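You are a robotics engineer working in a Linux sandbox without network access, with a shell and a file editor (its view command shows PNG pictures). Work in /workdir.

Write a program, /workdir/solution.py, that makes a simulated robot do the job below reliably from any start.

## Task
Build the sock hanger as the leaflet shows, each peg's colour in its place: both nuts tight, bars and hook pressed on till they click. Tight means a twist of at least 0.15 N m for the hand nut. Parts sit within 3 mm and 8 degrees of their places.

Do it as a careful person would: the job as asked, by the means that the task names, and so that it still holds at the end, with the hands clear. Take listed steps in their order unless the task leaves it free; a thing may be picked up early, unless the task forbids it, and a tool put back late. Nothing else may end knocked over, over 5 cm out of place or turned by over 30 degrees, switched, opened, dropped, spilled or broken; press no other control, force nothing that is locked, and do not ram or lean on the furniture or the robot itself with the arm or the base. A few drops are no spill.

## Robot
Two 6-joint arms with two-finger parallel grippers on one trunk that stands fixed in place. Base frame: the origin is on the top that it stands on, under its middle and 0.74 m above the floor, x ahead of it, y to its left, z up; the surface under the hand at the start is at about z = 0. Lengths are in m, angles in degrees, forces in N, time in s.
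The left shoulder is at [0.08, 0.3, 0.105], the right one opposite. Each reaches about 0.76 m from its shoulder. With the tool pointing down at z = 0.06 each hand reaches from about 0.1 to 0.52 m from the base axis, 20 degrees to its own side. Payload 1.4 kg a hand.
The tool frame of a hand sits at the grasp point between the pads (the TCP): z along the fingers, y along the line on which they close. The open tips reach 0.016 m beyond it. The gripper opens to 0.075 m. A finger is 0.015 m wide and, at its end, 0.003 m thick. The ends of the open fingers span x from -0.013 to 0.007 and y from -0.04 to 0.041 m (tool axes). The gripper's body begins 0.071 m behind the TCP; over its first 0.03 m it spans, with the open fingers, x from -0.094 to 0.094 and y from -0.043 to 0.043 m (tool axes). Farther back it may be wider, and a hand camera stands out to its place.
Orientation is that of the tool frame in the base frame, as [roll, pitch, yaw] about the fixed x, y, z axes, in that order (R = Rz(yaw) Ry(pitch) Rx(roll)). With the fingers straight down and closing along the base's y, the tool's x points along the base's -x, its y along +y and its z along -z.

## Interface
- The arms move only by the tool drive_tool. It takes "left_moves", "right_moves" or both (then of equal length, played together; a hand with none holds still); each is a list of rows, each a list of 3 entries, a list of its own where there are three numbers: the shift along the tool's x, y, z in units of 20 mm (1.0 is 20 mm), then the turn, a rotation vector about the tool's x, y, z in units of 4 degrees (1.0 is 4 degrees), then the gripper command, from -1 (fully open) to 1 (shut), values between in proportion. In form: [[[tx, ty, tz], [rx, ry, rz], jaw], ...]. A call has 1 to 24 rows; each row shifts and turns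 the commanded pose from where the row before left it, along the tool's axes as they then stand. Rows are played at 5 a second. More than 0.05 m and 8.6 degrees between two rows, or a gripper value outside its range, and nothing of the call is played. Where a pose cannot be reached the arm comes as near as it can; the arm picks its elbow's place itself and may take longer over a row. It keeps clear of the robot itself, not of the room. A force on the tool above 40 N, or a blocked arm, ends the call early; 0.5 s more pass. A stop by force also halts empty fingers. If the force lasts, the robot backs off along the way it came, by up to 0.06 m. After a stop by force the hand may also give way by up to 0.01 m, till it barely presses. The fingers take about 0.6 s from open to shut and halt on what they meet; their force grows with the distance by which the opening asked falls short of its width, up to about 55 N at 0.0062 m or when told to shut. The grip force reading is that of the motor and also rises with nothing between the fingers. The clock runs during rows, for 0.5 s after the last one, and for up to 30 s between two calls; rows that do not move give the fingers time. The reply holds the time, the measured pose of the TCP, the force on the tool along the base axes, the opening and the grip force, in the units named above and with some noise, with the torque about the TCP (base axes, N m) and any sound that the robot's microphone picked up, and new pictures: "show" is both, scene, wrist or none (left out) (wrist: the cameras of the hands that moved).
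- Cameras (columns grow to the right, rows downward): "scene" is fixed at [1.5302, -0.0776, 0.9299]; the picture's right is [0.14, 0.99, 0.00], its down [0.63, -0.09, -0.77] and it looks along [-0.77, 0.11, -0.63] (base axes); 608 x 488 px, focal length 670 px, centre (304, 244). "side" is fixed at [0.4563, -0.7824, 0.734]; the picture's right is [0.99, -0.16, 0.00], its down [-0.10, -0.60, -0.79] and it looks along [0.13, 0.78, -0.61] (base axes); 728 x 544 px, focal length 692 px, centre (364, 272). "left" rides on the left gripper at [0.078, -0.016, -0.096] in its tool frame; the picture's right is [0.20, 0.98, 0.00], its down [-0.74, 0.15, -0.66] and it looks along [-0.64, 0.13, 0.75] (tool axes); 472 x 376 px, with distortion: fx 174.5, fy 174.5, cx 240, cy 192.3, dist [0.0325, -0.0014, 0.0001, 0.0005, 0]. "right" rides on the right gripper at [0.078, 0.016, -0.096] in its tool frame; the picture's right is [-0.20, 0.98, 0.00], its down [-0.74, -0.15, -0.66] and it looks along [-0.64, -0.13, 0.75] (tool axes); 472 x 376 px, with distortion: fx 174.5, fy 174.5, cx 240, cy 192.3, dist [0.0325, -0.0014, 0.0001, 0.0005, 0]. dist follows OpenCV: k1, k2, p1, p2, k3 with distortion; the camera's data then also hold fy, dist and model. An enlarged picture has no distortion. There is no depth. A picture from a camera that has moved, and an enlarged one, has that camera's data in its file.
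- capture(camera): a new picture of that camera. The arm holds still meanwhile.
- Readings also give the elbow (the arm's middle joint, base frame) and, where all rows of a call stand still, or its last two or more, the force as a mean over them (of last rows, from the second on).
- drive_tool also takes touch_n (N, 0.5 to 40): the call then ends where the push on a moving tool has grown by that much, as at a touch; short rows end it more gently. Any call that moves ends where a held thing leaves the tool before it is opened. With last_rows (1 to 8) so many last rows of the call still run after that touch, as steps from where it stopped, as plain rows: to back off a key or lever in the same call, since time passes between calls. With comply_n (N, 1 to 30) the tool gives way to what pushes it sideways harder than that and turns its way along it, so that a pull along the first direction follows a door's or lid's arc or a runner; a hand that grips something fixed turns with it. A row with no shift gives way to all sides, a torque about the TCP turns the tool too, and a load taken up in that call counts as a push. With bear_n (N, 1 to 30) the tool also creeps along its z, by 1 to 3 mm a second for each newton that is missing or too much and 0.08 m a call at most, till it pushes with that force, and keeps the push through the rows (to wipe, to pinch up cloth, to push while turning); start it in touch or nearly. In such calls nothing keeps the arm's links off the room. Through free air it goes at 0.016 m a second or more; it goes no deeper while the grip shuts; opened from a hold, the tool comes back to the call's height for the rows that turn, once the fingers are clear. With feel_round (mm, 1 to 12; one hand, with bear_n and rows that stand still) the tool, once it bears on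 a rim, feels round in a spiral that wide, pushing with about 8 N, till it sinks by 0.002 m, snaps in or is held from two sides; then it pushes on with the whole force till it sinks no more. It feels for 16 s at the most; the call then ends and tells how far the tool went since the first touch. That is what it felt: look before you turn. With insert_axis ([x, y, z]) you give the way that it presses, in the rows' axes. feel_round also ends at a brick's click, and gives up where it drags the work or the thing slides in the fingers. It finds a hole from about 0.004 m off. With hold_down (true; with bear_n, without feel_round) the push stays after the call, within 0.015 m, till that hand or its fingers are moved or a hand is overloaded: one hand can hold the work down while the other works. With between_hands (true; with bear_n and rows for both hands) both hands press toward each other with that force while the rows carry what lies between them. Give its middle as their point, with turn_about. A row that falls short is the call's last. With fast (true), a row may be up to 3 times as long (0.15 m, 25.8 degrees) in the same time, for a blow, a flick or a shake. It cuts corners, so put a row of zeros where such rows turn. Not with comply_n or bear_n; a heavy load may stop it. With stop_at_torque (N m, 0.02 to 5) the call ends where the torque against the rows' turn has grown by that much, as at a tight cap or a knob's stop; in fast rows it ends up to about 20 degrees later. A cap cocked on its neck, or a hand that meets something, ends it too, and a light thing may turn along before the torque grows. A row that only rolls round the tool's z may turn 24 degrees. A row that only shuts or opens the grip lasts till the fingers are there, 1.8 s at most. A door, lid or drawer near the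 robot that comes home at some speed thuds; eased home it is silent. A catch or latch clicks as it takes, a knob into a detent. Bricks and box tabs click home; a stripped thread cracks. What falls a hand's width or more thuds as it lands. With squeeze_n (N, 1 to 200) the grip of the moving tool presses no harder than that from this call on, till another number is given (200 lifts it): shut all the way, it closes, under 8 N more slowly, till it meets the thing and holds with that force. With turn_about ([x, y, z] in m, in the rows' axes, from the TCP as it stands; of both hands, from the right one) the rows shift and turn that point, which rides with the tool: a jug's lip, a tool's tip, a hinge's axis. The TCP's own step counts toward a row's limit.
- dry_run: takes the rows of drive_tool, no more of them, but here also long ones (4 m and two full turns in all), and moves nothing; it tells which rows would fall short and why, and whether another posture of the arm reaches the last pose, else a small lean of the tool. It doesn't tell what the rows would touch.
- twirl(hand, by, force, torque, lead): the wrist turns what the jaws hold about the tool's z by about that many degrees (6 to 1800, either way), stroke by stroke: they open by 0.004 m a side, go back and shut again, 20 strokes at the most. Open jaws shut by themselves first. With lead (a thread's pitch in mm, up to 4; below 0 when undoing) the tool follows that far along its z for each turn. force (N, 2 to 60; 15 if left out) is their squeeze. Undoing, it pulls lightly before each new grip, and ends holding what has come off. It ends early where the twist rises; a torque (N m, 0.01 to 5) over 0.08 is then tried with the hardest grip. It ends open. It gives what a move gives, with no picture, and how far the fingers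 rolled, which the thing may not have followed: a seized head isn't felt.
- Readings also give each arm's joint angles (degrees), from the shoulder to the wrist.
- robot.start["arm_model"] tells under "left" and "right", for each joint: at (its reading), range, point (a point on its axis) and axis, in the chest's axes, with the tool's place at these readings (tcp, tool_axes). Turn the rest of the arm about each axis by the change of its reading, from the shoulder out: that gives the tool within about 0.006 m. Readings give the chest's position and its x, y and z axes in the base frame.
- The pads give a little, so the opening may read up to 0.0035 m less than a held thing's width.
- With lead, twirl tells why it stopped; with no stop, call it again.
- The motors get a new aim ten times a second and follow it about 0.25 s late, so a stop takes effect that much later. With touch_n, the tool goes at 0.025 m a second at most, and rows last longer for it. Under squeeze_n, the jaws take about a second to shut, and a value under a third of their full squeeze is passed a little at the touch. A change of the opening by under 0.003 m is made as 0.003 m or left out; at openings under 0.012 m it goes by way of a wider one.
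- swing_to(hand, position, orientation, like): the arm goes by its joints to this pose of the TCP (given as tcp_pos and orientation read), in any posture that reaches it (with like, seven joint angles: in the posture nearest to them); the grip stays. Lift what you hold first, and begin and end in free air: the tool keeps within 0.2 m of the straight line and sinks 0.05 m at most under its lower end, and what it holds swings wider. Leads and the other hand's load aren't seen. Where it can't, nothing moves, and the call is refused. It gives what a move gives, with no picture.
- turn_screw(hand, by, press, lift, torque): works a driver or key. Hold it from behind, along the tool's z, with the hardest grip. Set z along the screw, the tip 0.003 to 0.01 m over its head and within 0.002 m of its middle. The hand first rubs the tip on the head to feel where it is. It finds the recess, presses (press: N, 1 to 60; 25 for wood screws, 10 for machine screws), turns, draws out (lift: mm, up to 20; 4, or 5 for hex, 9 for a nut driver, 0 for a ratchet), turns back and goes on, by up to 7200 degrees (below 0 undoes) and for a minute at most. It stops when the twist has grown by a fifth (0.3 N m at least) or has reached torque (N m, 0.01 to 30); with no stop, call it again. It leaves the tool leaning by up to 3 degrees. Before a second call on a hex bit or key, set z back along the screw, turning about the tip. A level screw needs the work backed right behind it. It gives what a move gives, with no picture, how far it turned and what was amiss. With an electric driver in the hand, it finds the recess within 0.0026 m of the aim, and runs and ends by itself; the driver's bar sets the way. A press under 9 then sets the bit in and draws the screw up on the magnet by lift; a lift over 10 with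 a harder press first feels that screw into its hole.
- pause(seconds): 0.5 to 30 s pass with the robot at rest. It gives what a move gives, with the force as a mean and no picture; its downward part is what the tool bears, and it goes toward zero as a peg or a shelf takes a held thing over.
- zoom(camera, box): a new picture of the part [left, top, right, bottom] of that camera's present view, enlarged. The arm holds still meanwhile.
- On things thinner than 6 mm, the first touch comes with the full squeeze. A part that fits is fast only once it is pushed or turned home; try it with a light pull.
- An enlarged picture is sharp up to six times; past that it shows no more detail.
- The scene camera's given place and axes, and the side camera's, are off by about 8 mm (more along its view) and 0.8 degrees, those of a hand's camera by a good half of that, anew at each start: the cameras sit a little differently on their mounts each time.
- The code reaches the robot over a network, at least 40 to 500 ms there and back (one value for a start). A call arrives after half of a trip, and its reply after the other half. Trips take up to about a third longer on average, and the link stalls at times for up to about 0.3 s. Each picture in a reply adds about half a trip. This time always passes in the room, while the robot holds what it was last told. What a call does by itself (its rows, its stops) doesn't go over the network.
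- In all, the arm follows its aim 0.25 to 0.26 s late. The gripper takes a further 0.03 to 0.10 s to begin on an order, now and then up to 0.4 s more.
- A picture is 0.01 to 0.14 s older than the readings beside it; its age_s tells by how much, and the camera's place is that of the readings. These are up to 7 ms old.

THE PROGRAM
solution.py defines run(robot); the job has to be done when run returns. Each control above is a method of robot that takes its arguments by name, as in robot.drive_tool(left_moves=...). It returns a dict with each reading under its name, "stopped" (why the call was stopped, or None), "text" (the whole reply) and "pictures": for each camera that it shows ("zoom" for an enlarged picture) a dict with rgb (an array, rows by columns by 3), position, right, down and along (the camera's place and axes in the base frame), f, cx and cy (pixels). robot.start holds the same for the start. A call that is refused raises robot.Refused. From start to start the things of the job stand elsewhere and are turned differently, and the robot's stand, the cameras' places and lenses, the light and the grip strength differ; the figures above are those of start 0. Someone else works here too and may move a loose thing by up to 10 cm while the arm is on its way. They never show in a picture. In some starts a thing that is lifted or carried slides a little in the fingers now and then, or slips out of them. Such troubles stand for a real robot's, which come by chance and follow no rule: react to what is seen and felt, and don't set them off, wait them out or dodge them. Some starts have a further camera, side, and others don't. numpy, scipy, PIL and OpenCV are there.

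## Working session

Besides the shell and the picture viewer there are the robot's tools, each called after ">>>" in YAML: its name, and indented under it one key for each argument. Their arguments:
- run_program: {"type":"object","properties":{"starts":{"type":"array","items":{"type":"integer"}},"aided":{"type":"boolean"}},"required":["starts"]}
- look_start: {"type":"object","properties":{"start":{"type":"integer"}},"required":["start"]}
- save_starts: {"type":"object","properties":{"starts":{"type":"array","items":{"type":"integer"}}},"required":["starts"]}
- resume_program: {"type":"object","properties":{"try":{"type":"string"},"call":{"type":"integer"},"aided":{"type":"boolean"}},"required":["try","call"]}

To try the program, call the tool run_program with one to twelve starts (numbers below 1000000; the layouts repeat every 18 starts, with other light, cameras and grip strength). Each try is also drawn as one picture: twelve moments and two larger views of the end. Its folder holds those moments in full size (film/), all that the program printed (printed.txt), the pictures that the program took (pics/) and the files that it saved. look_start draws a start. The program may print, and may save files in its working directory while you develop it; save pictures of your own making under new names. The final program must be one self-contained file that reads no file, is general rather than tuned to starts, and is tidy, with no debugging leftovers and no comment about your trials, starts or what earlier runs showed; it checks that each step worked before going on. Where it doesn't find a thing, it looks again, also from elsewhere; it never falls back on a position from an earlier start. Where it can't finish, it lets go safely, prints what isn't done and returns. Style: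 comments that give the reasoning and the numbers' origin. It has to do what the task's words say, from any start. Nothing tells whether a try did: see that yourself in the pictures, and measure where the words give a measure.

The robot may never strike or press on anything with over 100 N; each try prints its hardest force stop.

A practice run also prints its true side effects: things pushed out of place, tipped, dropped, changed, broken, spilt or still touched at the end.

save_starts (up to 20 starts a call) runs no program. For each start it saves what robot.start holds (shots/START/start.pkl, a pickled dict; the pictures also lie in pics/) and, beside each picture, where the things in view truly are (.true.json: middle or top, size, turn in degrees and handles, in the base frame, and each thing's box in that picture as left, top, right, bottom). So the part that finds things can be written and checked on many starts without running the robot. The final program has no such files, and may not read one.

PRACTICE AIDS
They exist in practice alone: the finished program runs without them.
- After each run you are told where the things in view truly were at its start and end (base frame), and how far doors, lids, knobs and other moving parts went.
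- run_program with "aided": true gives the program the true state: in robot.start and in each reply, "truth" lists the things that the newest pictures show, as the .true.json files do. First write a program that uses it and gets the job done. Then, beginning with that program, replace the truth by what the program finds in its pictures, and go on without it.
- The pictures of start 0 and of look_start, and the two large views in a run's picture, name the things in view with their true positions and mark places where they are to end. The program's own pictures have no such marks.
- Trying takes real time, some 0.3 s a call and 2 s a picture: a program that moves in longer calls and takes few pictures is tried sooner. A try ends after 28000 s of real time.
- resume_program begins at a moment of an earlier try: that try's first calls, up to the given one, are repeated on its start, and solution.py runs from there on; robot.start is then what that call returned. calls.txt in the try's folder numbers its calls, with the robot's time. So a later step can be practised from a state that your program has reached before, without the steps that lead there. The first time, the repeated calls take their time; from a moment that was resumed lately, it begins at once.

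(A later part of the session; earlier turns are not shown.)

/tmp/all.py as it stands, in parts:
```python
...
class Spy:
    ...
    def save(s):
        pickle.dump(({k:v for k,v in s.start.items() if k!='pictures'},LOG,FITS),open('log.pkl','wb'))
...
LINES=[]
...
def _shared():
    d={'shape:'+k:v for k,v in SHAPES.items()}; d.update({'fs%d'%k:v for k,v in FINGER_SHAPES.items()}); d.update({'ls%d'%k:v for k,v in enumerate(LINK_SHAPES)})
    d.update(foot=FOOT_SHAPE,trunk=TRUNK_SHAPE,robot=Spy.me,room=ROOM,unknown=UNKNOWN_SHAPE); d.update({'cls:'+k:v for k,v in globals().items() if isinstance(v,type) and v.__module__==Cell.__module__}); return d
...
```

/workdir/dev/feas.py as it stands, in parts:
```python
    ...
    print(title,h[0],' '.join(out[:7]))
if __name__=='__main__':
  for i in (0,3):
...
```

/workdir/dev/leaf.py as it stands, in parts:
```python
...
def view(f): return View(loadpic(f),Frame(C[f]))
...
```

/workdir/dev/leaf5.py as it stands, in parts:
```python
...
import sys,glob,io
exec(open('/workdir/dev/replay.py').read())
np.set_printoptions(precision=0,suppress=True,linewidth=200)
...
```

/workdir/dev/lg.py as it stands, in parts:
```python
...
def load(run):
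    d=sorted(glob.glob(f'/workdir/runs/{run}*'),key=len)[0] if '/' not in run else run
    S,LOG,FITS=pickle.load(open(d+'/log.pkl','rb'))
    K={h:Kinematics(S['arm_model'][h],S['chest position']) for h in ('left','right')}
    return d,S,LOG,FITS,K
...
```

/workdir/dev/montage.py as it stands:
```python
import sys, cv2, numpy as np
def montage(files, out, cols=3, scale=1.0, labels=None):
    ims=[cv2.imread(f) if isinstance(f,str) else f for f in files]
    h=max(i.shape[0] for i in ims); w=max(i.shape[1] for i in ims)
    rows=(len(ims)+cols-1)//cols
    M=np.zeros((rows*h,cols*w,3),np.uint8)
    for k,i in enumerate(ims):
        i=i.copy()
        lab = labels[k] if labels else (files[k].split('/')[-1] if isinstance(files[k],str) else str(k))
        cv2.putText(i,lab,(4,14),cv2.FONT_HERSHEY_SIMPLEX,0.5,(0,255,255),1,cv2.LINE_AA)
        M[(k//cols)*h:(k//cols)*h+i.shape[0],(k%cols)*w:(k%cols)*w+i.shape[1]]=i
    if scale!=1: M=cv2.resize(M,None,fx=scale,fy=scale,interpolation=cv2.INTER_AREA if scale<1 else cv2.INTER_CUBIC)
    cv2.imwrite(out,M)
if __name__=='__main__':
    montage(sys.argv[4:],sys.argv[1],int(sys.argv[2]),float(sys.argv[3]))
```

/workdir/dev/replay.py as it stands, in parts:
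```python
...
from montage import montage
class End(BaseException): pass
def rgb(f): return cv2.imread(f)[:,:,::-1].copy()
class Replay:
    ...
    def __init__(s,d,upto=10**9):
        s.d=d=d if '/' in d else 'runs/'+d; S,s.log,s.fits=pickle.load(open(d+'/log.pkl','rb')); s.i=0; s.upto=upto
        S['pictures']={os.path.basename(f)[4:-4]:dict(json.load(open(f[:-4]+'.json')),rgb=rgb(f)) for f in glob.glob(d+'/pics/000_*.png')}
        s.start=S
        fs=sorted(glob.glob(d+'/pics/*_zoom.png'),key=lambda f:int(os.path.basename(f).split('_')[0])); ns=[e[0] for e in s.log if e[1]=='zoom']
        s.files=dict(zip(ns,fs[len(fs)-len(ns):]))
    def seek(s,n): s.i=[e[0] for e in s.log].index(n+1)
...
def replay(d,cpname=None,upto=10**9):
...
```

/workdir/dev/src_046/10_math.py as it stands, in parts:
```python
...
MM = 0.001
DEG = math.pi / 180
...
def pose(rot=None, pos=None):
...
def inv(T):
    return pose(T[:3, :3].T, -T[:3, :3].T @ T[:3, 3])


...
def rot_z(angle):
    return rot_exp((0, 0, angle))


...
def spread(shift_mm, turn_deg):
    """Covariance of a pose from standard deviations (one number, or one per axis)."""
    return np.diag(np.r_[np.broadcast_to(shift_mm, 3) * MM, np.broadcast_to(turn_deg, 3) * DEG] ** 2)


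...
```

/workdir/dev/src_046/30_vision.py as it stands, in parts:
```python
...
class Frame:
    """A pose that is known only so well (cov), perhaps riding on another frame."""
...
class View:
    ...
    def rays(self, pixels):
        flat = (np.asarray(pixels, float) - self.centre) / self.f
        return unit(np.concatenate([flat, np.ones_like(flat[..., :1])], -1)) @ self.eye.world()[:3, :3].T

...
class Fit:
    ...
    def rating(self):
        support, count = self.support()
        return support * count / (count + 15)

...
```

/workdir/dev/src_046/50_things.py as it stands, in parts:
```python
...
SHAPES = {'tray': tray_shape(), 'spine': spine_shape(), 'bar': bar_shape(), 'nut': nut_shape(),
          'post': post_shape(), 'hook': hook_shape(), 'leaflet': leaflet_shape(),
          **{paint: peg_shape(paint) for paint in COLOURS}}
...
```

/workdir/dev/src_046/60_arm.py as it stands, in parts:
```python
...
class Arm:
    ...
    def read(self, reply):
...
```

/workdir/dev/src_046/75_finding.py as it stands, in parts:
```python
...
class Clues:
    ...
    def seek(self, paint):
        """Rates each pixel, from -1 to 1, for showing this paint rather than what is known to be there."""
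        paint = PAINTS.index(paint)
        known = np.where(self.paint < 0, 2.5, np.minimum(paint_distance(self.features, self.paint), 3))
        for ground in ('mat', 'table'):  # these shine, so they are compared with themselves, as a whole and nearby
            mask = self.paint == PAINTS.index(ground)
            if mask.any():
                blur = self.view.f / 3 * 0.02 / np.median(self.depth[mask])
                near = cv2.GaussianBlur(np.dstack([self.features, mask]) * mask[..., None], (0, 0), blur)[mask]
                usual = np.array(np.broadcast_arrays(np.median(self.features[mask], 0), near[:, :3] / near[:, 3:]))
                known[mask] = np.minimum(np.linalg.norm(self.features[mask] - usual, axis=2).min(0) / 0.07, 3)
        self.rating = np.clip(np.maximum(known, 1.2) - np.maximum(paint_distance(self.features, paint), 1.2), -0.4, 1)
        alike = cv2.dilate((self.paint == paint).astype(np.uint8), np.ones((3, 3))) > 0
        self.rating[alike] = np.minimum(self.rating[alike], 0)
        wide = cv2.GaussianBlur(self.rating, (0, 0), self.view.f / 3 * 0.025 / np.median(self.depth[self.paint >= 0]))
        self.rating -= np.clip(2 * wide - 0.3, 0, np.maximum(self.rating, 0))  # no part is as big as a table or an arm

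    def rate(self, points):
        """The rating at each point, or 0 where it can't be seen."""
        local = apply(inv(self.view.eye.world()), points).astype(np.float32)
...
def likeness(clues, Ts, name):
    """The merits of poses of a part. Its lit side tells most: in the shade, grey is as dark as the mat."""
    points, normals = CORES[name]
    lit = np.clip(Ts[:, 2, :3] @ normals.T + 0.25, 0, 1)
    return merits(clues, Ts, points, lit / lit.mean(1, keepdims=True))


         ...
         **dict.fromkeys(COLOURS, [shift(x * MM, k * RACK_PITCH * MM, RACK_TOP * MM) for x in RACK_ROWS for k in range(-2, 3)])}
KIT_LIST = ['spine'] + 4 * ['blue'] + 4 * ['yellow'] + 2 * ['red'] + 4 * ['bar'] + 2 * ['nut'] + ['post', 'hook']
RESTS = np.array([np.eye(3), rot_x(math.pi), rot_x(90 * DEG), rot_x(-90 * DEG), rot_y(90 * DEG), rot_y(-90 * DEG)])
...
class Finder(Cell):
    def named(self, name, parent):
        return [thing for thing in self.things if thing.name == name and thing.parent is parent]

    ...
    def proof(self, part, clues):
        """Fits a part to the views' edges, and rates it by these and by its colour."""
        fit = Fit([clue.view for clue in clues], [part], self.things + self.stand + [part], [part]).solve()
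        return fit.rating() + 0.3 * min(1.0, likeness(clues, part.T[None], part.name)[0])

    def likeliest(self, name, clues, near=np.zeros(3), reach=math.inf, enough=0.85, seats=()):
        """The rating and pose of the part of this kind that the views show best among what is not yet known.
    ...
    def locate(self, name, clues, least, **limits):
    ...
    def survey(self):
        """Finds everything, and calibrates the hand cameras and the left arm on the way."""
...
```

View /workdir/view/m73.png

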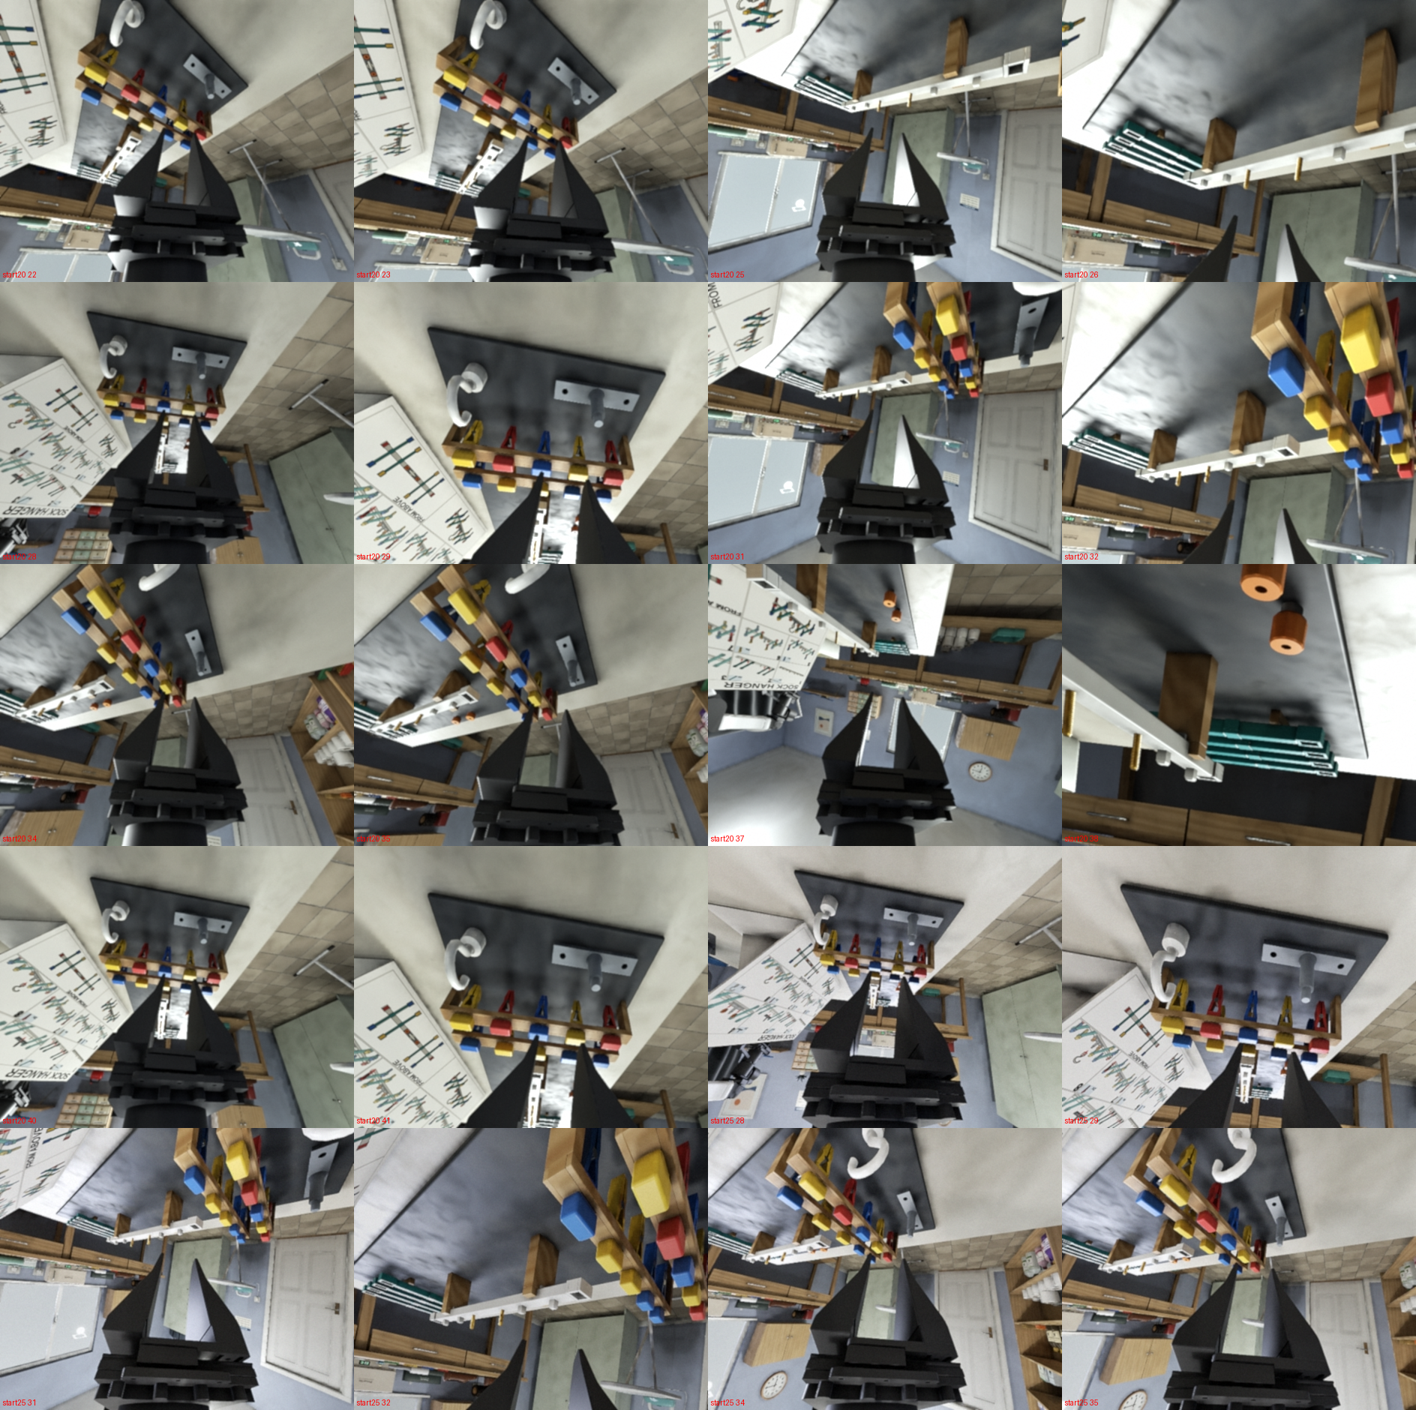

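```bash
cd /workdir; export OMP_NUM_THREADS=1 OPENBLAS_NUM_THREADS=1; sed -i "s|^        s.start=S$|        if os.path.basename(d)[:3] in NOSIDE: S['pictures'].pop('side',None)\n        s.start=S|; s|^class End(BaseException): pass|class End(BaseException): pass\nNOSIDE=['046']|" dev/replay.py
cat > dev/post1.py <<'EOF'
"""Saves the state at each search for the post in a survey."""
import sys
exec(open('/workdir/dev/replay.py').read())
for RUN in sys.argv[1:]:
    c=replay(RUN); calls=[]
    old=Finder.likeliest
    def lk(self,name,clues,**k):
        if name=='post':
            ids={id(v):kk for kk,v in _shared().items()}
            class P(pickle.Pickler):
                def persistent_id(s,o): return ids.get(id(o))
            with open(f'/tmp/post_{RUN}_{len(calls)}.pkl','wb') as f: P(f,4).dump((self,clues))
            calls.append(1)
        return old(self,name,clues,**k)
    Finder.likeliest=lk
    try: c.survey()
    except (End,Trouble) as e: print(e)
    Finder.likeliest=old
    print(RUN,[l for l in LINES if 'locate post' in l],flush=True)
EOF
(python3 dev/post1.py 046_start20 046_start18 046_start23 046_start27 & python3 dev/post1.py 046_start25 046_start22 046_start19 046_start24; wait) 2>&1 | cut -c1-330; ls -la /tmp/post_* | head -30
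```

```text
046_start25 ['[26 28s] locate post 0.74 [250.53 -87.4   34.    -0.    -0.    -0.98]', '[29 53s] locate post 0.69 [249.4   41.06  34.    -0.    -0.    -2.82]', '[35 70s] locate post 0.93 [251.04 -25.89  45.1   67.52  71.95  71.95]']
not found: post
046_start20 ['[26 27s] locate post 0.75 [248.64 -46.26  37.19   8.85  11.53  84.8 ]', '[29 58s] locate post 0.64 [254.19 -17.46  41.87  91.22   2.87  -5.97]', '[35 77s] locate post 0.7 [473.29  36.15   0.02  -0.     0.   -89.26]', '[41 97s] locate post 0.71 [ 249.22  -27.35   44.74  -10.01 -132.31 -119.3 ]']
not found: post
046_start22 ['[26 35s] locate post 0.77 [109.19   9.61  86.65  -0.9  157.11  87.39]', '[29 60s] locate post 0.7 [  61.33 -274.39  271.66   87.14  -26.51  -26.51]', '[35 81s] locate post 0.71 [465.21  18.85   0.     0.    -0.   -94.67]', '[41 104s] locate post 0.71 [249.88 -52.    33.99   0.    -0.     0.54]']
046_start18 ['[26 31s] locate post 0.75 [256.7  -83.24  45.1  -90.    -0.36   0.36]', '[29 54s] locate post 0.83 [  46.25 -187.39   43.24   88.01   -2.04   -3.02]', '[35 71s] locate post 0.83 [404.68 110.34  11.1   62.98  78.29  78.29]']
046_start23 ['[26 31s] locate post 0.61 [250.66 -34.87  34.    -0.    -0.    -8.96]', '[29 54s] locate post 1.23 [-335.07   55.12    8.     -0.      0.     90.02]']
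046_start19 ['[26 30s] locate post 0.79 [247.91 -59.82  37.59  11.8   11.11  90.04]', '[29 55s] locate post 0.75 [-165.32 -236.85  123.03    0.      0.    148.41]', '[35 74s] locate post 0.84 [  21.51 -193.2    62.92 -175.59   26.58    6.63]']
046_start24 ['[26 27s] locate post 0.99 [-335.1    55.24    8.      0.      0.    -90.14]']
046_start27 ['[26 33s] locate post 0.76 [298.15 -51.66  45.6   66.23 -71.5  -72.12]', '[29 57s] locate post 1.17 [-335.02   55.13    7.99    0.      0.     89.98]']
-rw-r--r-- 1 agent agent 17445016 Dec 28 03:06 /tmp/post_0.pkl
-rw-r--r-- 1 agent agent 32059552 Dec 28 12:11 /tmp/post_046_start18_0.pkl
-rw-r--r-- 1 agent agent 37874889 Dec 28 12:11 /tmp/post_046_start18_1.pkl
-rw-r--r-- 1 agent agent 49662199 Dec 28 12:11 /tmp/post_046_start18_2.pkl
-rw-r--r-- 1 agent agent 32059576 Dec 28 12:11 /tmp/post_046_start19_0.pkl
-rw-r--r-- 1 agent agent 37874913 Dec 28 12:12 /tmp/post_046_start19_1.pkl
-rw-r--r-- 1 agent agent 49662223 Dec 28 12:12 /tmp/post_046_start19_2.pkl
-rw-r--r-- 1 agent agent 32059576 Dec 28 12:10 /tmp/post_046_start20_0.pkl
-rw-r--r-- 1 agent agent 37874704 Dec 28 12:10 /tmp/post_046_start20_1.pkl
-rw-r--r-- 1 agent agent 49662224 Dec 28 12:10 /tmp/post_046_start20_2.pkl
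-rw-r--r-- 1 agent agent 61606585 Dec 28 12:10 /tmp/post_046_start20_3.pkl
-rw-r--r-- 1 agent agent 32059552 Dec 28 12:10 /tmp/post_046_start22_0.pkl
-rw-r--r-- 1 agent agent 37874889 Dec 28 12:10 /tmp/post_046_start22_1.pkl
-rw-r--r-- 1 agent agent 49662199 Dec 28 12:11 /tmp/post_046_start22_2.pkl
-rw-r--r-- 1 agent agent 61606562 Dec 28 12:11 /tmp/post_046_start22_3.pkl
-rw-r--r-- 1 agent agent 34189252 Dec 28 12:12 /tmp/post_046_start23_0.pkl
-rw-r--r-- 1 agent agent 40004589 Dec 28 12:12 /tmp/post_046_start23_1.pkl
-rw-r--r-- 1 agent agent 34189324 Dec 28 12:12 /tmp/post_046_start24_0.pkl
-rw-r--r-- 1 agent agent 32059600 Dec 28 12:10 /tmp/post_046_start25_0.pkl
-rw-r--r-- 1 agent agent 37874937 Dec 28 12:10 /tmp/post_046_start25_1.pkl
-rw-r--r-- 1 agent agent 49662247 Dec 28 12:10 /tmp/post_046_start25_2.pkl
-rw-r--r-- 1 agent agent 32059576 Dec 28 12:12 /tmp/post_046_start27_0.pkl
-rw-r--r-- 1 agent agent 37874913 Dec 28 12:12 /tmp/post_046_start27_1.pkl
-rw-r--r-- 1 agent agent 17445057 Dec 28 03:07 /tmp/post_1.pkl
-rw-r--r-- 1 agent agent 17444992 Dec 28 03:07 /tmp/post_11.pkl
-rw-r--r-- 1 agent agent 17444968 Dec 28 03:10 /tmp/post_14.pkl
-rw-r--r-- 1 agent agent 17444968 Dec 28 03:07 /tmp/post_17.pkl
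-rw-r--r-- 1 agent agent 17444992 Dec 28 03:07 /tmp/post_2.pkl
-rw-r--r-- 1 agent agent 17444896 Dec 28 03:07 /tmp/post_3.pkl
-rw-r--r-- 1 agent agent 17445009 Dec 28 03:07 /tmp/post_5.pkl
```

```bash
cd /workdir; cat src/30_vision.py
```

```text
# ---------------------------------------------------------------- fitting shapes to pictures

class Frame:
    """A pose that is known only so well (cov), perhaps riding on another frame."""

    def __init__(self, T, cov=None, parent=None, shape=None, name=''):
        self.T, self.cov, self.parent, self.shape, self.name = T, cov, parent, shape, name

    def world(self):
        return self.T if self.parent is None else self.parent.world() @ self.T

    def chain(self):
        return [self] + (self.parent.chain() if self.parent else [])


ROOM = Frame(np.eye(4))


def colour_features(rgb):
    """Log brightness and two chroma values; shading changes only the first."""
    rgb = np.asarray(rgb, np.float32) + 14  # the offset keeps the grain of dark areas small
    total = rgb.sum(-1)
    return np.stack([0.5 * np.log(total), 2.2 * (rgb[..., 0] - rgb[..., 2]) / total,
                     1.3 * (2 * rgb[..., 1] - rgb[..., 0] - rgb[..., 2]) / total], -1)


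PAINT_FEATURES = colour_features(list(PAINT.values()))


def camera_pose(picture):
    axes = np.array([picture['right'], picture['down'], picture['along']], float).T
    return pose(Rotation.from_matrix(axes).as_matrix(), picture['position'])


class View:
    """A picture without distortion, and the frame of the camera that took it."""

    def __init__(self, picture, eye):
        self.rgb, self.eye = np.asarray(picture['rgb']), eye
        self.f, self.centre = picture['f'], np.array([picture['cx'], picture['cy']]) - 0.5
        self.size = np.array(self.rgb.shape[1::-1])
        self.blurred, self.shades = {}, []

    def features(self, blur):
        if blur not in self.blurred:
            self.blurred[blur] = colour_features(cv2.GaussianBlur(self.rgb.astype(np.float32), (0, 0), blur))
        return self.blurred[blur]

    def pixels(self, points):
        local = apply(inv(self.eye.world()), points)
        return self.centre + self.f * local[..., :2] / np.maximum(local[..., 2:], 1e-3)

    def rays(self, pixels):
        flat = (np.asarray(pixels, float) - self.centre) / self.f
        return unit(np.concatenate([flat, np.ones_like(flat[..., :1])], -1)) @ self.eye.world()[:3, :3].T

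    def shows(self, body):
        """Whether the ball round a body reaches into the picture."""
        x, y, z = apply(inv(self.eye.world()) @ body.world(), body.shape.middle)
        low, high = -self.centre / self.f, (self.size - self.centre) / self.f
        inside = np.r_[(x, y) - low * z, high * z - (x, y)] / np.hypot(1, np.r_[low, high])
        return min(inside.min(), z) > -body.shape.radius

    def on_level(self, pixels, height):
        rays, origin = self.rays(pixels), self.eye.world()[:3, 3]
        return origin + rays * (height - origin[2]) / rays[..., 2:]


def first_hits(bodies, origin, rays, own=None, skip=None):
    distance, paint = np.full(len(rays), np.inf), np.full(len(rays), -1)
    for body in bodies:
        T = body.world()
        start = (origin - T[:3, 3]) @ T[:3, :3]
        to_middle = T[:3, :3] @ (body.shape.middle - start)
        beside = to_middle @ to_middle - np.maximum(rays @ to_middle, 0) ** 2
        near = np.nonzero(beside < body.shape.radius ** 2)[0]
        if len(near):
            d, p = body.shape.cast(start, rays[near] @ T[:3, :3], skip[near] if body is own else None)
            paint[near], distance[near] = np.where(d < distance[near], p, paint[near]), np.minimum(d, distance[near])
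    return distance, paint


class Outline:
    """Points along those edges of a body that a view should show, with the colour step
    that is to be expected across each."""

    def __init__(self, view, body, scene, spacing):
        self.view, self.body = view, body
        shape, to_body = body.shape, inv(body.world()) @ view.eye.world()
        eye, to_cam = to_body[:3, 3], inv(to_body)
        sight = (shape.a + shape.b) / 2 - eye
        front1, front2 = np.sum(shape.n1 * sight, 1) < 0, np.sum(shape.n2 * sight, 1) < 0
        edges = np.nonzero(shape.drawn & ((front1 != front2) | (front1 & shape.sharp)))[0]
        a, b = apply(to_cam, shape.a[edges]), apply(to_cam, shape.b[edges])

        # Cut the edges to the field of view, then space the points evenly in the picture.
        low, high = (4 - view.centre) / view.f, (view.size - 5 - view.centre) / view.f
        walls = np.array([[1, 0, -low[0]], [-1, 0, high[0]], [0, 1, -low[1]], [0, -1, high[1]], [0, 0, 1]]).T
        room_a, room_b = (p @ walls - [0, 0, 0, 0, 0.015] for p in (a, b))
        cut = room_a / np.where(room_a == room_b, 1e-12, room_a - room_b)
        t0, t1 = np.where(room_a < 0, cut, 0).max(1), np.where(room_b < 0, cut, 1).min(1)
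        keep = (t0 < t1) & ~((room_a < 0) & (room_b < 0)).any(1)
        edges, a, b, t0, t1 = edges[keep], a[keep], b[keep], t0[keep], t1[keep]
        a, b = a + t0[:, None] * (b - a), a + t1[:, None] * (b - a)
        length = view.f * np.linalg.norm(a[:, :2] / a[:, 2:] - b[:, :2] / b[:, 2:], axis=1)
        count = np.floor(length / spacing + (edges * 0.618) % 1).astype(int)
        which = np.repeat(np.arange(len(edges)), count)
        s = (np.arange(len(which)) - np.repeat(np.cumsum(count) - count, count) + 0.5) / count[which]
        s = s * a[which, 2] / (s * a[which, 2] + (1 - s) * b[which, 2])
        edge, t = edges[which], t0[which] + s * (t1 - t0)[which]

        # A rounded edge shows where the line of sight grazes it; a crease shows at its crest.
        run = shape.b[edge] - shape.a[edge]
        core = shape.a[edge] + t[:, None] * run
        crest = unit(shape.n1[edge] + shape.n2[edge])
        out = unit(np.cross(run, core - eye))
        out *= np.where(np.sum(out * crest, 1) < 0, -1, 1)[:, None]
        rim = (front1 != front2)[edge]
        bulge = np.where(rim[:, None], out, crest)
        local = core + shape.r[edge, None] * bulge
        sight = (local - eye) @ body.world()[:3, :3].T
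        distance = np.linalg.norm(sight, axis=1)
        behind, paint = first_hits(scene, view.eye.world()[:3, 3], unit(sight), body, shape.owner[edge])
        own = shape.paints[shape.owner[edge]]
        slack = 0.8 * MM + 1.5 * shape.r[edge]
        seen = (behind > distance - slack) & ~((behind < distance + slack) & (paint == own))

        # Shading can reverse a small step in brightness, but hardly a large one, nor one in hue.
        step = np.where((rim & (paint >= 0))[:, None], PAINT_FEATURES[paint] - PAINT_FEATURES[own], 0)
        step[:, 1:] = np.where((rim & (paint < 0))[:, None], -PAINT_FEATURES[own, 1:], step[:, 1:])
        hued = np.linalg.norm(step[:, 1:], axis=1) > 0.3
        step[:, 0] *= np.where(hued, 0.2, np.abs(step[:, 0]) > 0.3)
        step[~hued, 1:] = 0
        self.step = unit(step)[seen]
        self.plain = (rim & (paint != own))[seen]
        self.local, self.edge, self.t, self.bulge = local[seen], edge[seen], t[seen], bulge[seen]
        normal = (out @ to_cam[:3, :3].T)[seen]
        self.normal = unit(normal[:, :2])
        self.start = view.pixels(apply(body.world(), self.local))

    def offsets(self):
        """How far each point lies outside the place where it was drawn (pixels)."""
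        return np.sum((self.view.pixels(apply(self.body.world(), self.local)) - self.start) * self.normal, 1)

    def gradient(self):
        """The change of the offsets as the points move along the base axes."""
        eye = self.view.eye.world()
        cam = apply(inv(eye) @ self.body.world(), self.local)
        rate = np.c_[self.normal, -np.sum(self.normal * cam[:, :2], 1) / cam[:, 2]] * self.view.f / cam[:, 2:]
        return rate @ eye[:3, :3].T

    def jacobian(self, free):
        points, rate = apply(self.body.world(), self.local), self.gradient()
        out = np.zeros((len(points), 6 * len(free)))
        for i, frame in enumerate(free):
            sign = (frame in self.body.chain()) - (frame in self.view.eye.chain())
            if sign:
                T = frame.world()
                out[:, 6 * i:6 * i + 6] = sign * np.c_[rate @ T[:3, :3], np.cross(points - T[:3, 3], rate) @ T[:3, :3]]
        return out

    def profile(self, steps, pitch, blur):
        """How much the picture looks like each point's edge, at `steps` places to either side."""
        along = np.arange(-steps - 1, steps + 2) * pitch
        total = 0
        for aside in (-1.5, 0.0, 1.5):
            at = (self.start + aside * pitch * self.normal[:, ::-1] * (1, -1))[:, None] + along[:, None] * self.normal[:, None]
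            total = total + cv2.remap(self.view.features(blur), at.astype(np.float32), None, cv2.INTER_LINEAR,
                                      borderMode=cv2.BORDER_REPLICATE)
        slope = (total[:, 2:] - total[:, :-2]) * (blur + 0.7) / (6 * pitch)
        size = np.linalg.norm(slope, axis=2)
        agree = np.einsum('nsk,nk->ns', slope, self.step)
        known = self.step.any(1)[:, None]
        return np.where(known, np.clip(agree, 0, None) * 0.6 + 0.4 * size * (agree > 0), 0.6 * size)


def edge_score(strength):
    return strength / (strength + 0.04)  # a slope of 0.04 is a faint edge, some four times the grain


def edge_peaks(strength, pitch, most=4):
    """Places (pixels) and strengths of the best few edges in each profile."""
    mid, before, after = strength[:, 1:-1], strength[:, :-2], strength[:, 2:]
    peak = np.where((mid > before) & (mid >= after) & (mid > 0.012), mid, 0)
    best = np.argsort(-peak, 1)[:, :most]
    mid, before, after, peak = (np.take_along_axis(v, best, 1) for v in (mid, before, after, peak))
    fine = 0.5 * (before - after) / np.minimum(before - 2 * mid + after, -1e-9)
    return (best + 1 - strength.shape[1] // 2 + np.clip(fine, -0.5, 0.5)) * pitch, peak


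class Fit:
    """Moves the free frames, within their uncertainty, till the bodies' edges lie on edges
    in the views. `scene` is all that can hide them or lie behind them."""

    NOISE = 1.2  # pixels; more than an edge's scatter, since neighbouring points err alike

    def __init__(self, views, bodies, scene, free):
        self.views, self.bodies, self.scene, self.free = views, bodies, scene, free
        self.priors = [frame.T.copy() for frame in free]
        self.prior_cov = np.zeros((6 * len(free),) * 2)
        for i, frame in enumerate(free):
            self.prior_cov[6 * i:6 * i + 6, 6 * i:6 * i + 6] = frame.cov
        self.prior_info = np.linalg.inv(self.prior_cov)
        self.cov, self.outlines, self.matched = self.prior_cov, [], {}
        self.random = np.random.default_rng(0)

    def draw(self, spacing):
        drawn = []
        for view in self.views:
            scene = [body for body in self.scene + view.shades if view.shows(body)]
            drawn += [Outline(view, body, scene, spacing) for body in self.bodies if body in scene]
        self.outlines = [o for o in drawn if len(o.local)]
        return bool(self.outlines)

    def strayed(self):
        return np.concatenate([pose_step(prior, frame.T) for prior, frame in zip(self.priors, self.free)])

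    def move(self, step):
        for i, frame in enumerate(self.free):
            frame.T = step_pose(frame.T, step[6 * i:6 * i + 6])

    def jacobian(self):
        return np.concatenate([o.jacobian(self.free) for o in self.outlines])

    def search(self, scale):
        """Tries many poses at random and closes in on the best; this gets past wrong edges
        that would trap the refinement. Returns how widely it looked (pixels)."""
        if not self.draw(9):
            return 0.0
        J, cov = self.jacobian(), self.prior_cov * scale ** 2
        width = float(np.clip(3 * np.percentile(np.sqrt(np.sum(J @ cov * J, 1)), 80), 4, 90))
        pitch = max(1.0, width / 24)
        steps = int(width / pitch) + 2
        strength = np.concatenate([o.profile(steps, pitch, round(max(1.0, 0.7 * pitch), 1)) for o in self.outlines])
        some = self.random.permutation(len(J))[:500]
        J, score = (J[some] / pitch).astype(np.float32), edge_score(strength[some]).astype(np.float32)
        score -= score.mean(1, keepdims=True)
        score[:, [0, -1]] = 0
        mean, strayed, rows = np.zeros(len(cov)), self.strayed(), np.arange(len(J)) * score.shape[1]
        for soften in (3.0, 2.2, 1.6, 1.2, 0.9, 0.6, 0.4):
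            soft = cv2.GaussianBlur(score, (2 * int(3 * soften) + 3, 1), soften).ravel()
            trials = mean + self.random.standard_normal((1200, len(cov))) @ np.linalg.cholesky(cov).T
            at = np.clip(trials.astype(np.float32) @ J.T + steps + 0.5, 0, 2 * steps).astype(np.int32)
            far = np.sum((trials + strayed) @ self.prior_info * (trials + strayed), 1)
            best = trials[np.argsort(0.1 * far - soft[at + rows].sum(1))[:40]]
            mean, cov = best[:15].mean(0), 1.2 * np.cov(best.T) + 0.08 * cov
        self.move(mean)
        return width

    def refine(self, widths):
        """Least squares on the nearest likely edges, with an ever narrower idea of near."""
        self.matched = {}
        if not self.draw(6):
            return
        steps = int(2.5 * widths[0]) + 2
        place, strength = edge_peaks(np.concatenate([o.profile(steps, 1.0, 0.9) for o in self.outlines]), 1.0)
        merit = edge_score(strength) * np.sqrt(strength / np.maximum(strength[:, :1], 1e-9))
        rows = np.arange(len(place))
        for width in widths:
            J = self.jacobian()
            miss = place - np.concatenate([o.offsets() for o in self.outlines])[:, None]
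            likely = merit * np.exp(-0.5 * (miss / width) ** 2)
            pick = likely.argmax(1)
            miss, weight = miss[rows, pick], likely[rows, pick] / self.NOISE ** 2
            self.cov = np.linalg.inv(J.T * weight @ J + self.prior_info)
            self.move(self.cov @ (J.T @ (weight * miss) - self.prior_info @ self.strayed()))
        found = np.split((np.abs(miss) < 1.5) & (strength[rows, pick] > 0.02),
                         np.cumsum([len(o.local) for o in self.outlines])[:-1])
        self.matched = {(o.view, o.body): hit[o.plain] for o, hit in zip(self.outlines, found)}

    def solve(self, tries=1):
        """Further tries start from poses drawn at random, and the one that finds most edges counts."""
        results = []
        for attempt in range(tries):
            if attempt:
                self.undo()
                self.move(np.linalg.cholesky(self.prior_cov) @ self.random.standard_normal(len(self.prior_cov)))
            scale = 1.0
            while self.search(scale) > 14 and scale > 0.05:
                scale *= 0.35
            self.refine((4, 3, 2.5, 2))
            self.refine((2, 1.5, 1.2, 1, 1))
            results.append((self.rating(), [frame.T for frame in self.free], self.cov, self.matched))
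        _, Ts, self.cov, self.matched = best_of(results)
        for frame, T in zip(self.free, Ts):
            frame.T = T
        return self

    def support(self, body=None, view=None):
        """Which share of the expected outline was found, and how many points that is of."""
        hits = [hit for (v, b), hit in self.matched.items() if body in (None, b) and view in (None, v)]
        hits = np.concatenate(hits) if hits else np.zeros(0)
        return (float(hits.mean()) if len(hits) else 0.0), len(hits)

    def rating(self):
        support, count = self.support()
        return support * count / (count + 15)

    def shows(self, body=None, least=0.4, view=None):
        """Whether enough of an outline was found; the fewer its points, the less they tell against it."""
        support, count = self.support(body, view)
        return support > least - 1 / math.sqrt(count + 1)

    def agrees(self):
        """A right fit finds 0.6 to 0.9 of the outlines in each view, and a wrong one 0.45 at most."""
        return all(self.shows(least=0.55, view=view) for view in self.views)

    def cov_of(self, frame):
        i = 6 * self.free.index(frame)
        return self.cov[i:i + 6, i:i + 6]

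    def undo(self):
        for frame, prior in zip(self.free, self.priors):
            frame.T = prior.copy()
```

```bash
cd /workdir; export OMP_NUM_THREADS=1 OPENBLAS_NUM_THREADS=1; rm -f /tmp/post_[0-9].pkl /tmp/post_1[0-9].pkl; grep -n "^PAINT" -A6 src/20_shape.py; cat > dev/post2.py <<'EOF'
import sys
exec(open('/workdir/dev/replay.py').read())
def loadp(f):
    c0=replay('046_start20'); sh=_shared()
    class U(pickle.Unpickler):
        def persistent_load(s,k): return sh[k]
    c,clues=U(open(f,'rb')).load(); Spy.me.cell=c
    for k in clues: k.view.blurred={}
    return c,clues
TRUE=pose(rot_z(90*DEG),np.array([-335.1,55.1,8])*MM)
if __name__=='__main__' and len(sys.argv)>1:
    c,clues=loadp(sys.argv[1]); ims=[]
    for k in clues:
        k.seek('grey')
        r=np.clip(k.rating*200+80,0,255).astype(np.uint8)
        a=cv2.resize(k.view.rgb[:,:,::-1],(354,282)); b=cv2.resize(cv2.applyColorMap(r,cv2.COLORMAP_JET),(354,282),interpolation=0)
        ims.append(np.vstack([a,b]))
        print(likeness([k],(c.tray.T@TRUE)[None],'post'))
    cv2.imwrite('view/m74.png',np.vstack([np.hstack((ims+[0*ims[0]]*8)[i:i+4]) for i in range(0,len(ims),4)]))
    p=Frame(c.tray.T@TRUE,spread(1,1),None,SHAPES['post'],'post'); print('proof',c.proof(p,clues))
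EOF
python3 dev/post2.py /tmp/post_046_start20_3.pkl
```

```text
5:PAINT = {'mat': (69, 70, 74), 'table': (195, 192, 184), 'white': (215, 215, 218),
6-         'teal': (45, 145, 145), 'wood': (165, 122, 72), 'orange': (215, 130, 45),
7-         'brass': (170, 135, 40), 'grey': (126, 129, 136), 'blue': (40, 95, 190),
8-         'yellow': (195, 168, 40), 'red': (180, 42, 46), 'black': (26, 26, 27),
9-         'steel': (105, 105, 108), 'hole': (35, 25, 20), 'paper': (205, 203, 200),
10-         'clear': (0, 0, 0)}  # clear things are in the arms' way, but hide nothing
11:PAINTS = list(PAINT)
12-
13-
14-class Solid:
15-    """A convex piece between two like polygons, with its edges rounded by `r`.
16-    `lines` says which edges are looked for in pictures: all, the outline or none."""
17-
[0.08]
[0.]
[0.41]
[0.]
[0.51]
[0.]
[0.12]
[0.]
[0.5]
proof 0.9738197424892703
```

View /workdir/view/m74.png

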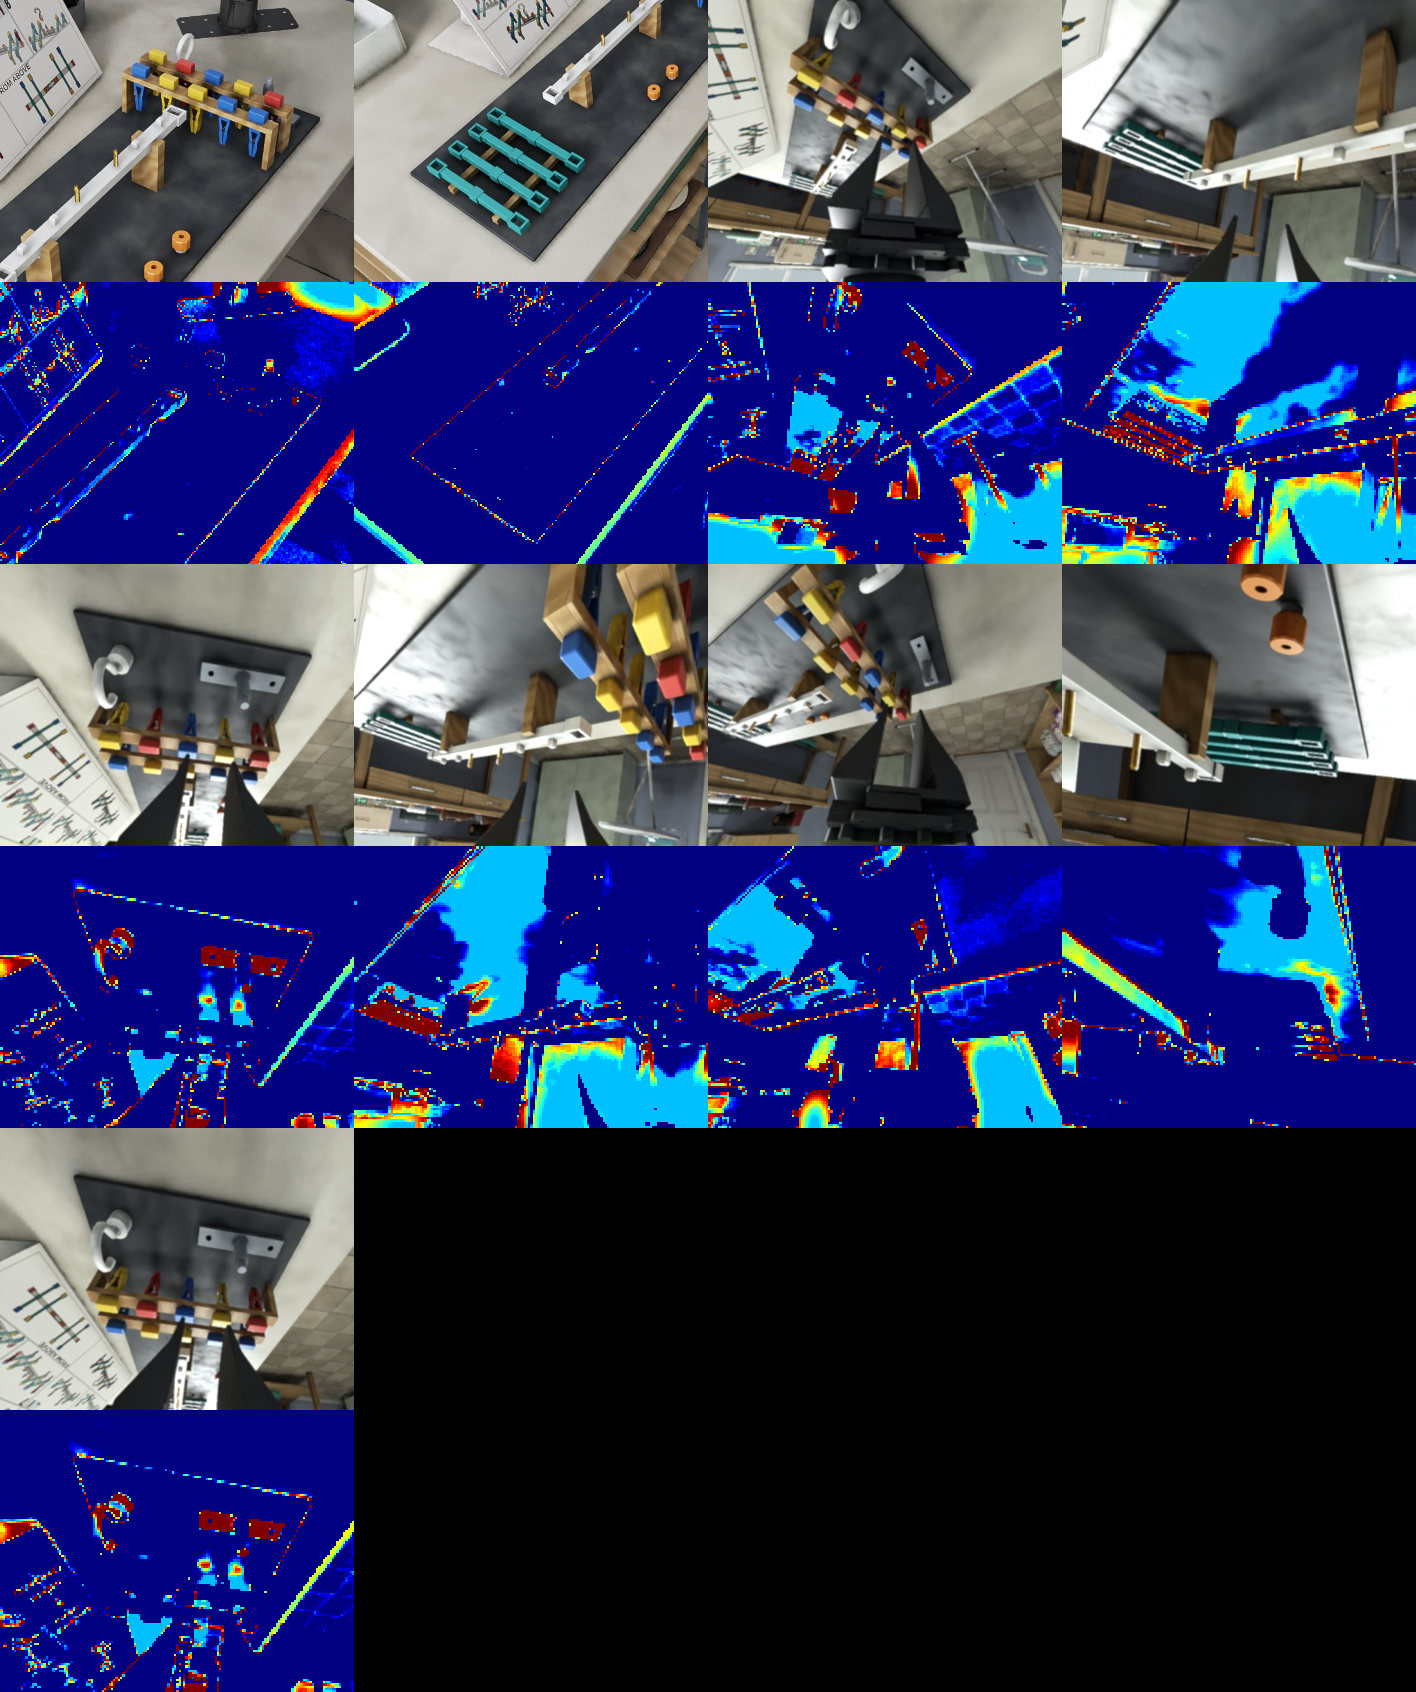

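```bash
cd /workdir; export OMP_NUM_THREADS=1 OPENBLAS_NUM_THREADS=1; python3 - <<'EOF'
import json,glob,numpy as np,os
n=np.array([np.cos(np.radians(30))*.7071,np.cos(np.radians(30))*.7071,.5]); p=np.array([.29,-.13,.13])
rows={}
for d in glob.glob('shots/*'):
    s=int(os.path.basename(d)); o=[]
    for cam in ('scene','side'):
        j=json.load(open(f'{d}/pics/000_{cam}.json')); e=np.array(j['position']); v=e-p
        o.append('%s face %.2f down %.0f'%(e.round(2),v@n/np.linalg.norm(v),np.degrees(np.arcsin(-j['along'][2]))))
    rows.setdefault(s%18,[]).append((s,o))
for k in sorted(rows):
    for s,o in sorted(rows[k])[:2]: print(k,s,*o)
EOF
cat > /tmp/ed1.py <<'EOF'
import sys
sys.path.insert(0,'/workdir/dev'); from ed import Ed
e=Ed('src/75_finding.py')
e.rep('''  # no part is as big as a table or an arm
''','''  # no part is as big as a table or an arm
        # Seen at a glance of under 20 degrees, the mat glares and things show only their shaded sides.
        self.rating *= np.clip(-5 * self.rays[:, 2] - 1.3, 0.1, 1).reshape(self.rating.shape).astype(np.float32)
''')
e.rep("['post', 'hook']","['hook', 'post']")
e.save()
EOF
python3 /tmp/ed1.py; cat > dev/post3.py <<'EOF'
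import sys
args=sys.argv[1:]; sys.argv=sys.argv[:1]
exec(open('/workdir/dev/post2.py').read())
for f in args:
    c,clues=loadp(f); t=time.process_time()
    if not c.named('hook',c.tray): h=c.locate('hook',clues,0.85)
    r,T=c.likeliest('post',clues)
    print(f[14:],'hook',bool(c.named('hook',c.tray)),round(r,2),(inv(c.tray.T)@T)[:3,3]*1e3,round(time.process_time()-t),flush=True)
EOF
(python3 dev/post3.py /tmp/post_046_start{18,19,20}_[01].pkl /tmp/post_046_start2[37]_0.pkl & python3 dev/post3.py /tmp/post_046_start2[25]_[01].pkl /tmp/post_046_start{18,20,25}_2.pkl; wait) | sort
```

```text
0 0 [ 1.53 -0.08  0.93] face 0.81 down 39 [ 0.46 -0.78  0.73] face 0.00 down 37
0 18 [ 1.28 -0.11  0.67] face 0.79 down 37 [ 1.93 -0.18  1.04] face 0.76 down 33
1 1 [1.08 0.08 0.94] face 0.89 down 56 [1.75 0.22 1.32] face 0.89 down 44
1 19 [1.25 0.1  0.76] face 0.89 down 41 [1.86 0.21 1.18] face 0.88 down 38
2 2 [ 1.58 -0.09  0.88] face 0.80 down 36 [ 1.02 -0.63  0.7 ] face 0.41 down 37
2 20 [ 1.25 -0.1   0.75] face 0.80 down 42 [ 1.87 -0.15  1.17] face 0.78 down 38
3 3 [ 1.2  -0.28  0.71] face 0.69 down 41 [ 1.8  -0.49  1.12] face 0.65 down 36
4 4 [ 1.51 -0.02  0.96] face 0.83 down 41 [ 1.02 -0.54  0.76] face 0.48 down 43
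4 20002 [ 1.15 -0.22  0.83] face 0.74 down 49 [ 0.3  -0.69  0.83] face 0.01 down 42
5 5 [ 1.11 -0.14  0.89] face 0.79 down 53 [ 0.38 -0.66  0.89] face 0.12 down 46
5 617 [ 1.03 -0.02  0.96] face 0.84 down 60 [ 1.9  -0.    1.12] face 0.82 down 36
6 6 [ 1.18 -0.11  0.81] face 0.80 down 48 [ 1.74 -0.19  1.29] face 0.77 down 44
7 7 [ 1.25 -0.17  0.69] face 0.76 down 39 [ 1.88 -0.28  1.08] face 0.73 down 35
8 8 [ 1.51 -0.38  0.89] face 0.67 down 37 [ 0.27 -0.67  0.84] face 0.01 down 47
9 9 [ 1.44 -0.51  0.92] face 0.60 down 39 [ 2.13 -0.82  1.41] face 0.57 down 36
9 999999 [ 1.47 -0.54  0.86] face 0.58 down 35 [ 0.42 -0.88  0.68] face -0.11 down 31
10 10 [ 1.17 -0.12  0.8 ] face 0.79 down 48 [ 1.52 -0.18  1.49] face 0.77 down 54
10 100 [ 1.07 -0.19  0.92] face 0.75 down 56 [ 1.56 -0.29  1.48] face 0.73 down 52
11 11 [ 1.09 -0.16  0.9 ] face 0.77 down 56 [ 1.91 -0.28  1.03] face 0.73 down 33
12 12 [ 1.27 -0.06  0.69] face 0.81 down 38 [ 1.88 -0.09  1.14] face 0.80 down 37
13 13 [ 1.23 -0.28  0.68] face 0.69 down 38 [ 1.84 -0.49  1.07] face 0.65 down 34
13 4567 [ 1.13 -0.1   0.85] face 0.81 down 52 [ 1.85 -0.17  1.14] face 0.77 down 38
14 14 [ 1.26 -0.21  0.71] face 0.73 down 39 [-0.28  0.15  0.71] face 0.13 down 36
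14 500 [1.09 0.   0.93] face 0.85 down 56 [1.58 0.02 1.49] face 0.83 down 53
15 15 [ 1.18 -0.16  0.81] face 0.78 down 47 [ 1.75 -0.26  1.28] face 0.75 down 43
15 54321 [ 1.09 -0.18  0.9 ] face 0.76 down 55 [ 0.34 -0.66  0.87] face 0.08 down 45
16 16 [ 1.2  -0.15  0.81] face 0.78 down 46 [ 0.39 -0.64  0.93] face 0.16 down 49
16 715678 [1.06 0.05 0.96] face 0.87 down 58 [ 0.34 -0.59  0.96] face 0.17 down 50
17 17 [ 1.16 -0.38  0.76] face 0.63 down 43 [ 1.82 -0.67  1.02] face 0.57 down 32
17 482345 [ 1.13 -0.34  0.77] face 0.65 down 45 [ 1.8  -0.11  1.22] face 0.80 down 41
start18_0.pkl hook True 1.03 [-334.92   55.6     8.  ] 4
start18_1.pkl hook True 1.2 [-335.3    55.23    8.  ] 2
start18_2.pkl hook True 1.23 [-335.27   55.19    8.  ] 3
start19_0.pkl hook True 1.15 [-334.9    55.46    8.  ] 3
start19_1.pkl hook True 1.19 [-335.39   55.22    8.  ] 2
start20_0.pkl hook True 1.0 [-334.97   55.74    7.99] 4
start20_1.pkl hook True 1.07 [-335.3    55.58    7.99] 4
start20_2.pkl hook True 1.15 [-335.15   55.59    7.99] 3
start22_0.pkl hook True 1.08 [-334.64   55.35    8.01] 4
start22_1.pkl hook True 1.15 [-335.38   55.14    8.01] 2
start23_0.pkl hook True 1.09 [-334.91   55.41    8.  ] 3
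start25_0.pkl hook True 1.11 [-334.84   55.39    8.  ] 3
start25_1.pkl hook True 1.14 [-334.98   55.26    8.  ] 2
start25_2.pkl hook True 1.16 [-334.98   55.19    8.  ] 3
start27_0.pkl hook True 1.07 [-334.52   55.3     7.99] 3
```

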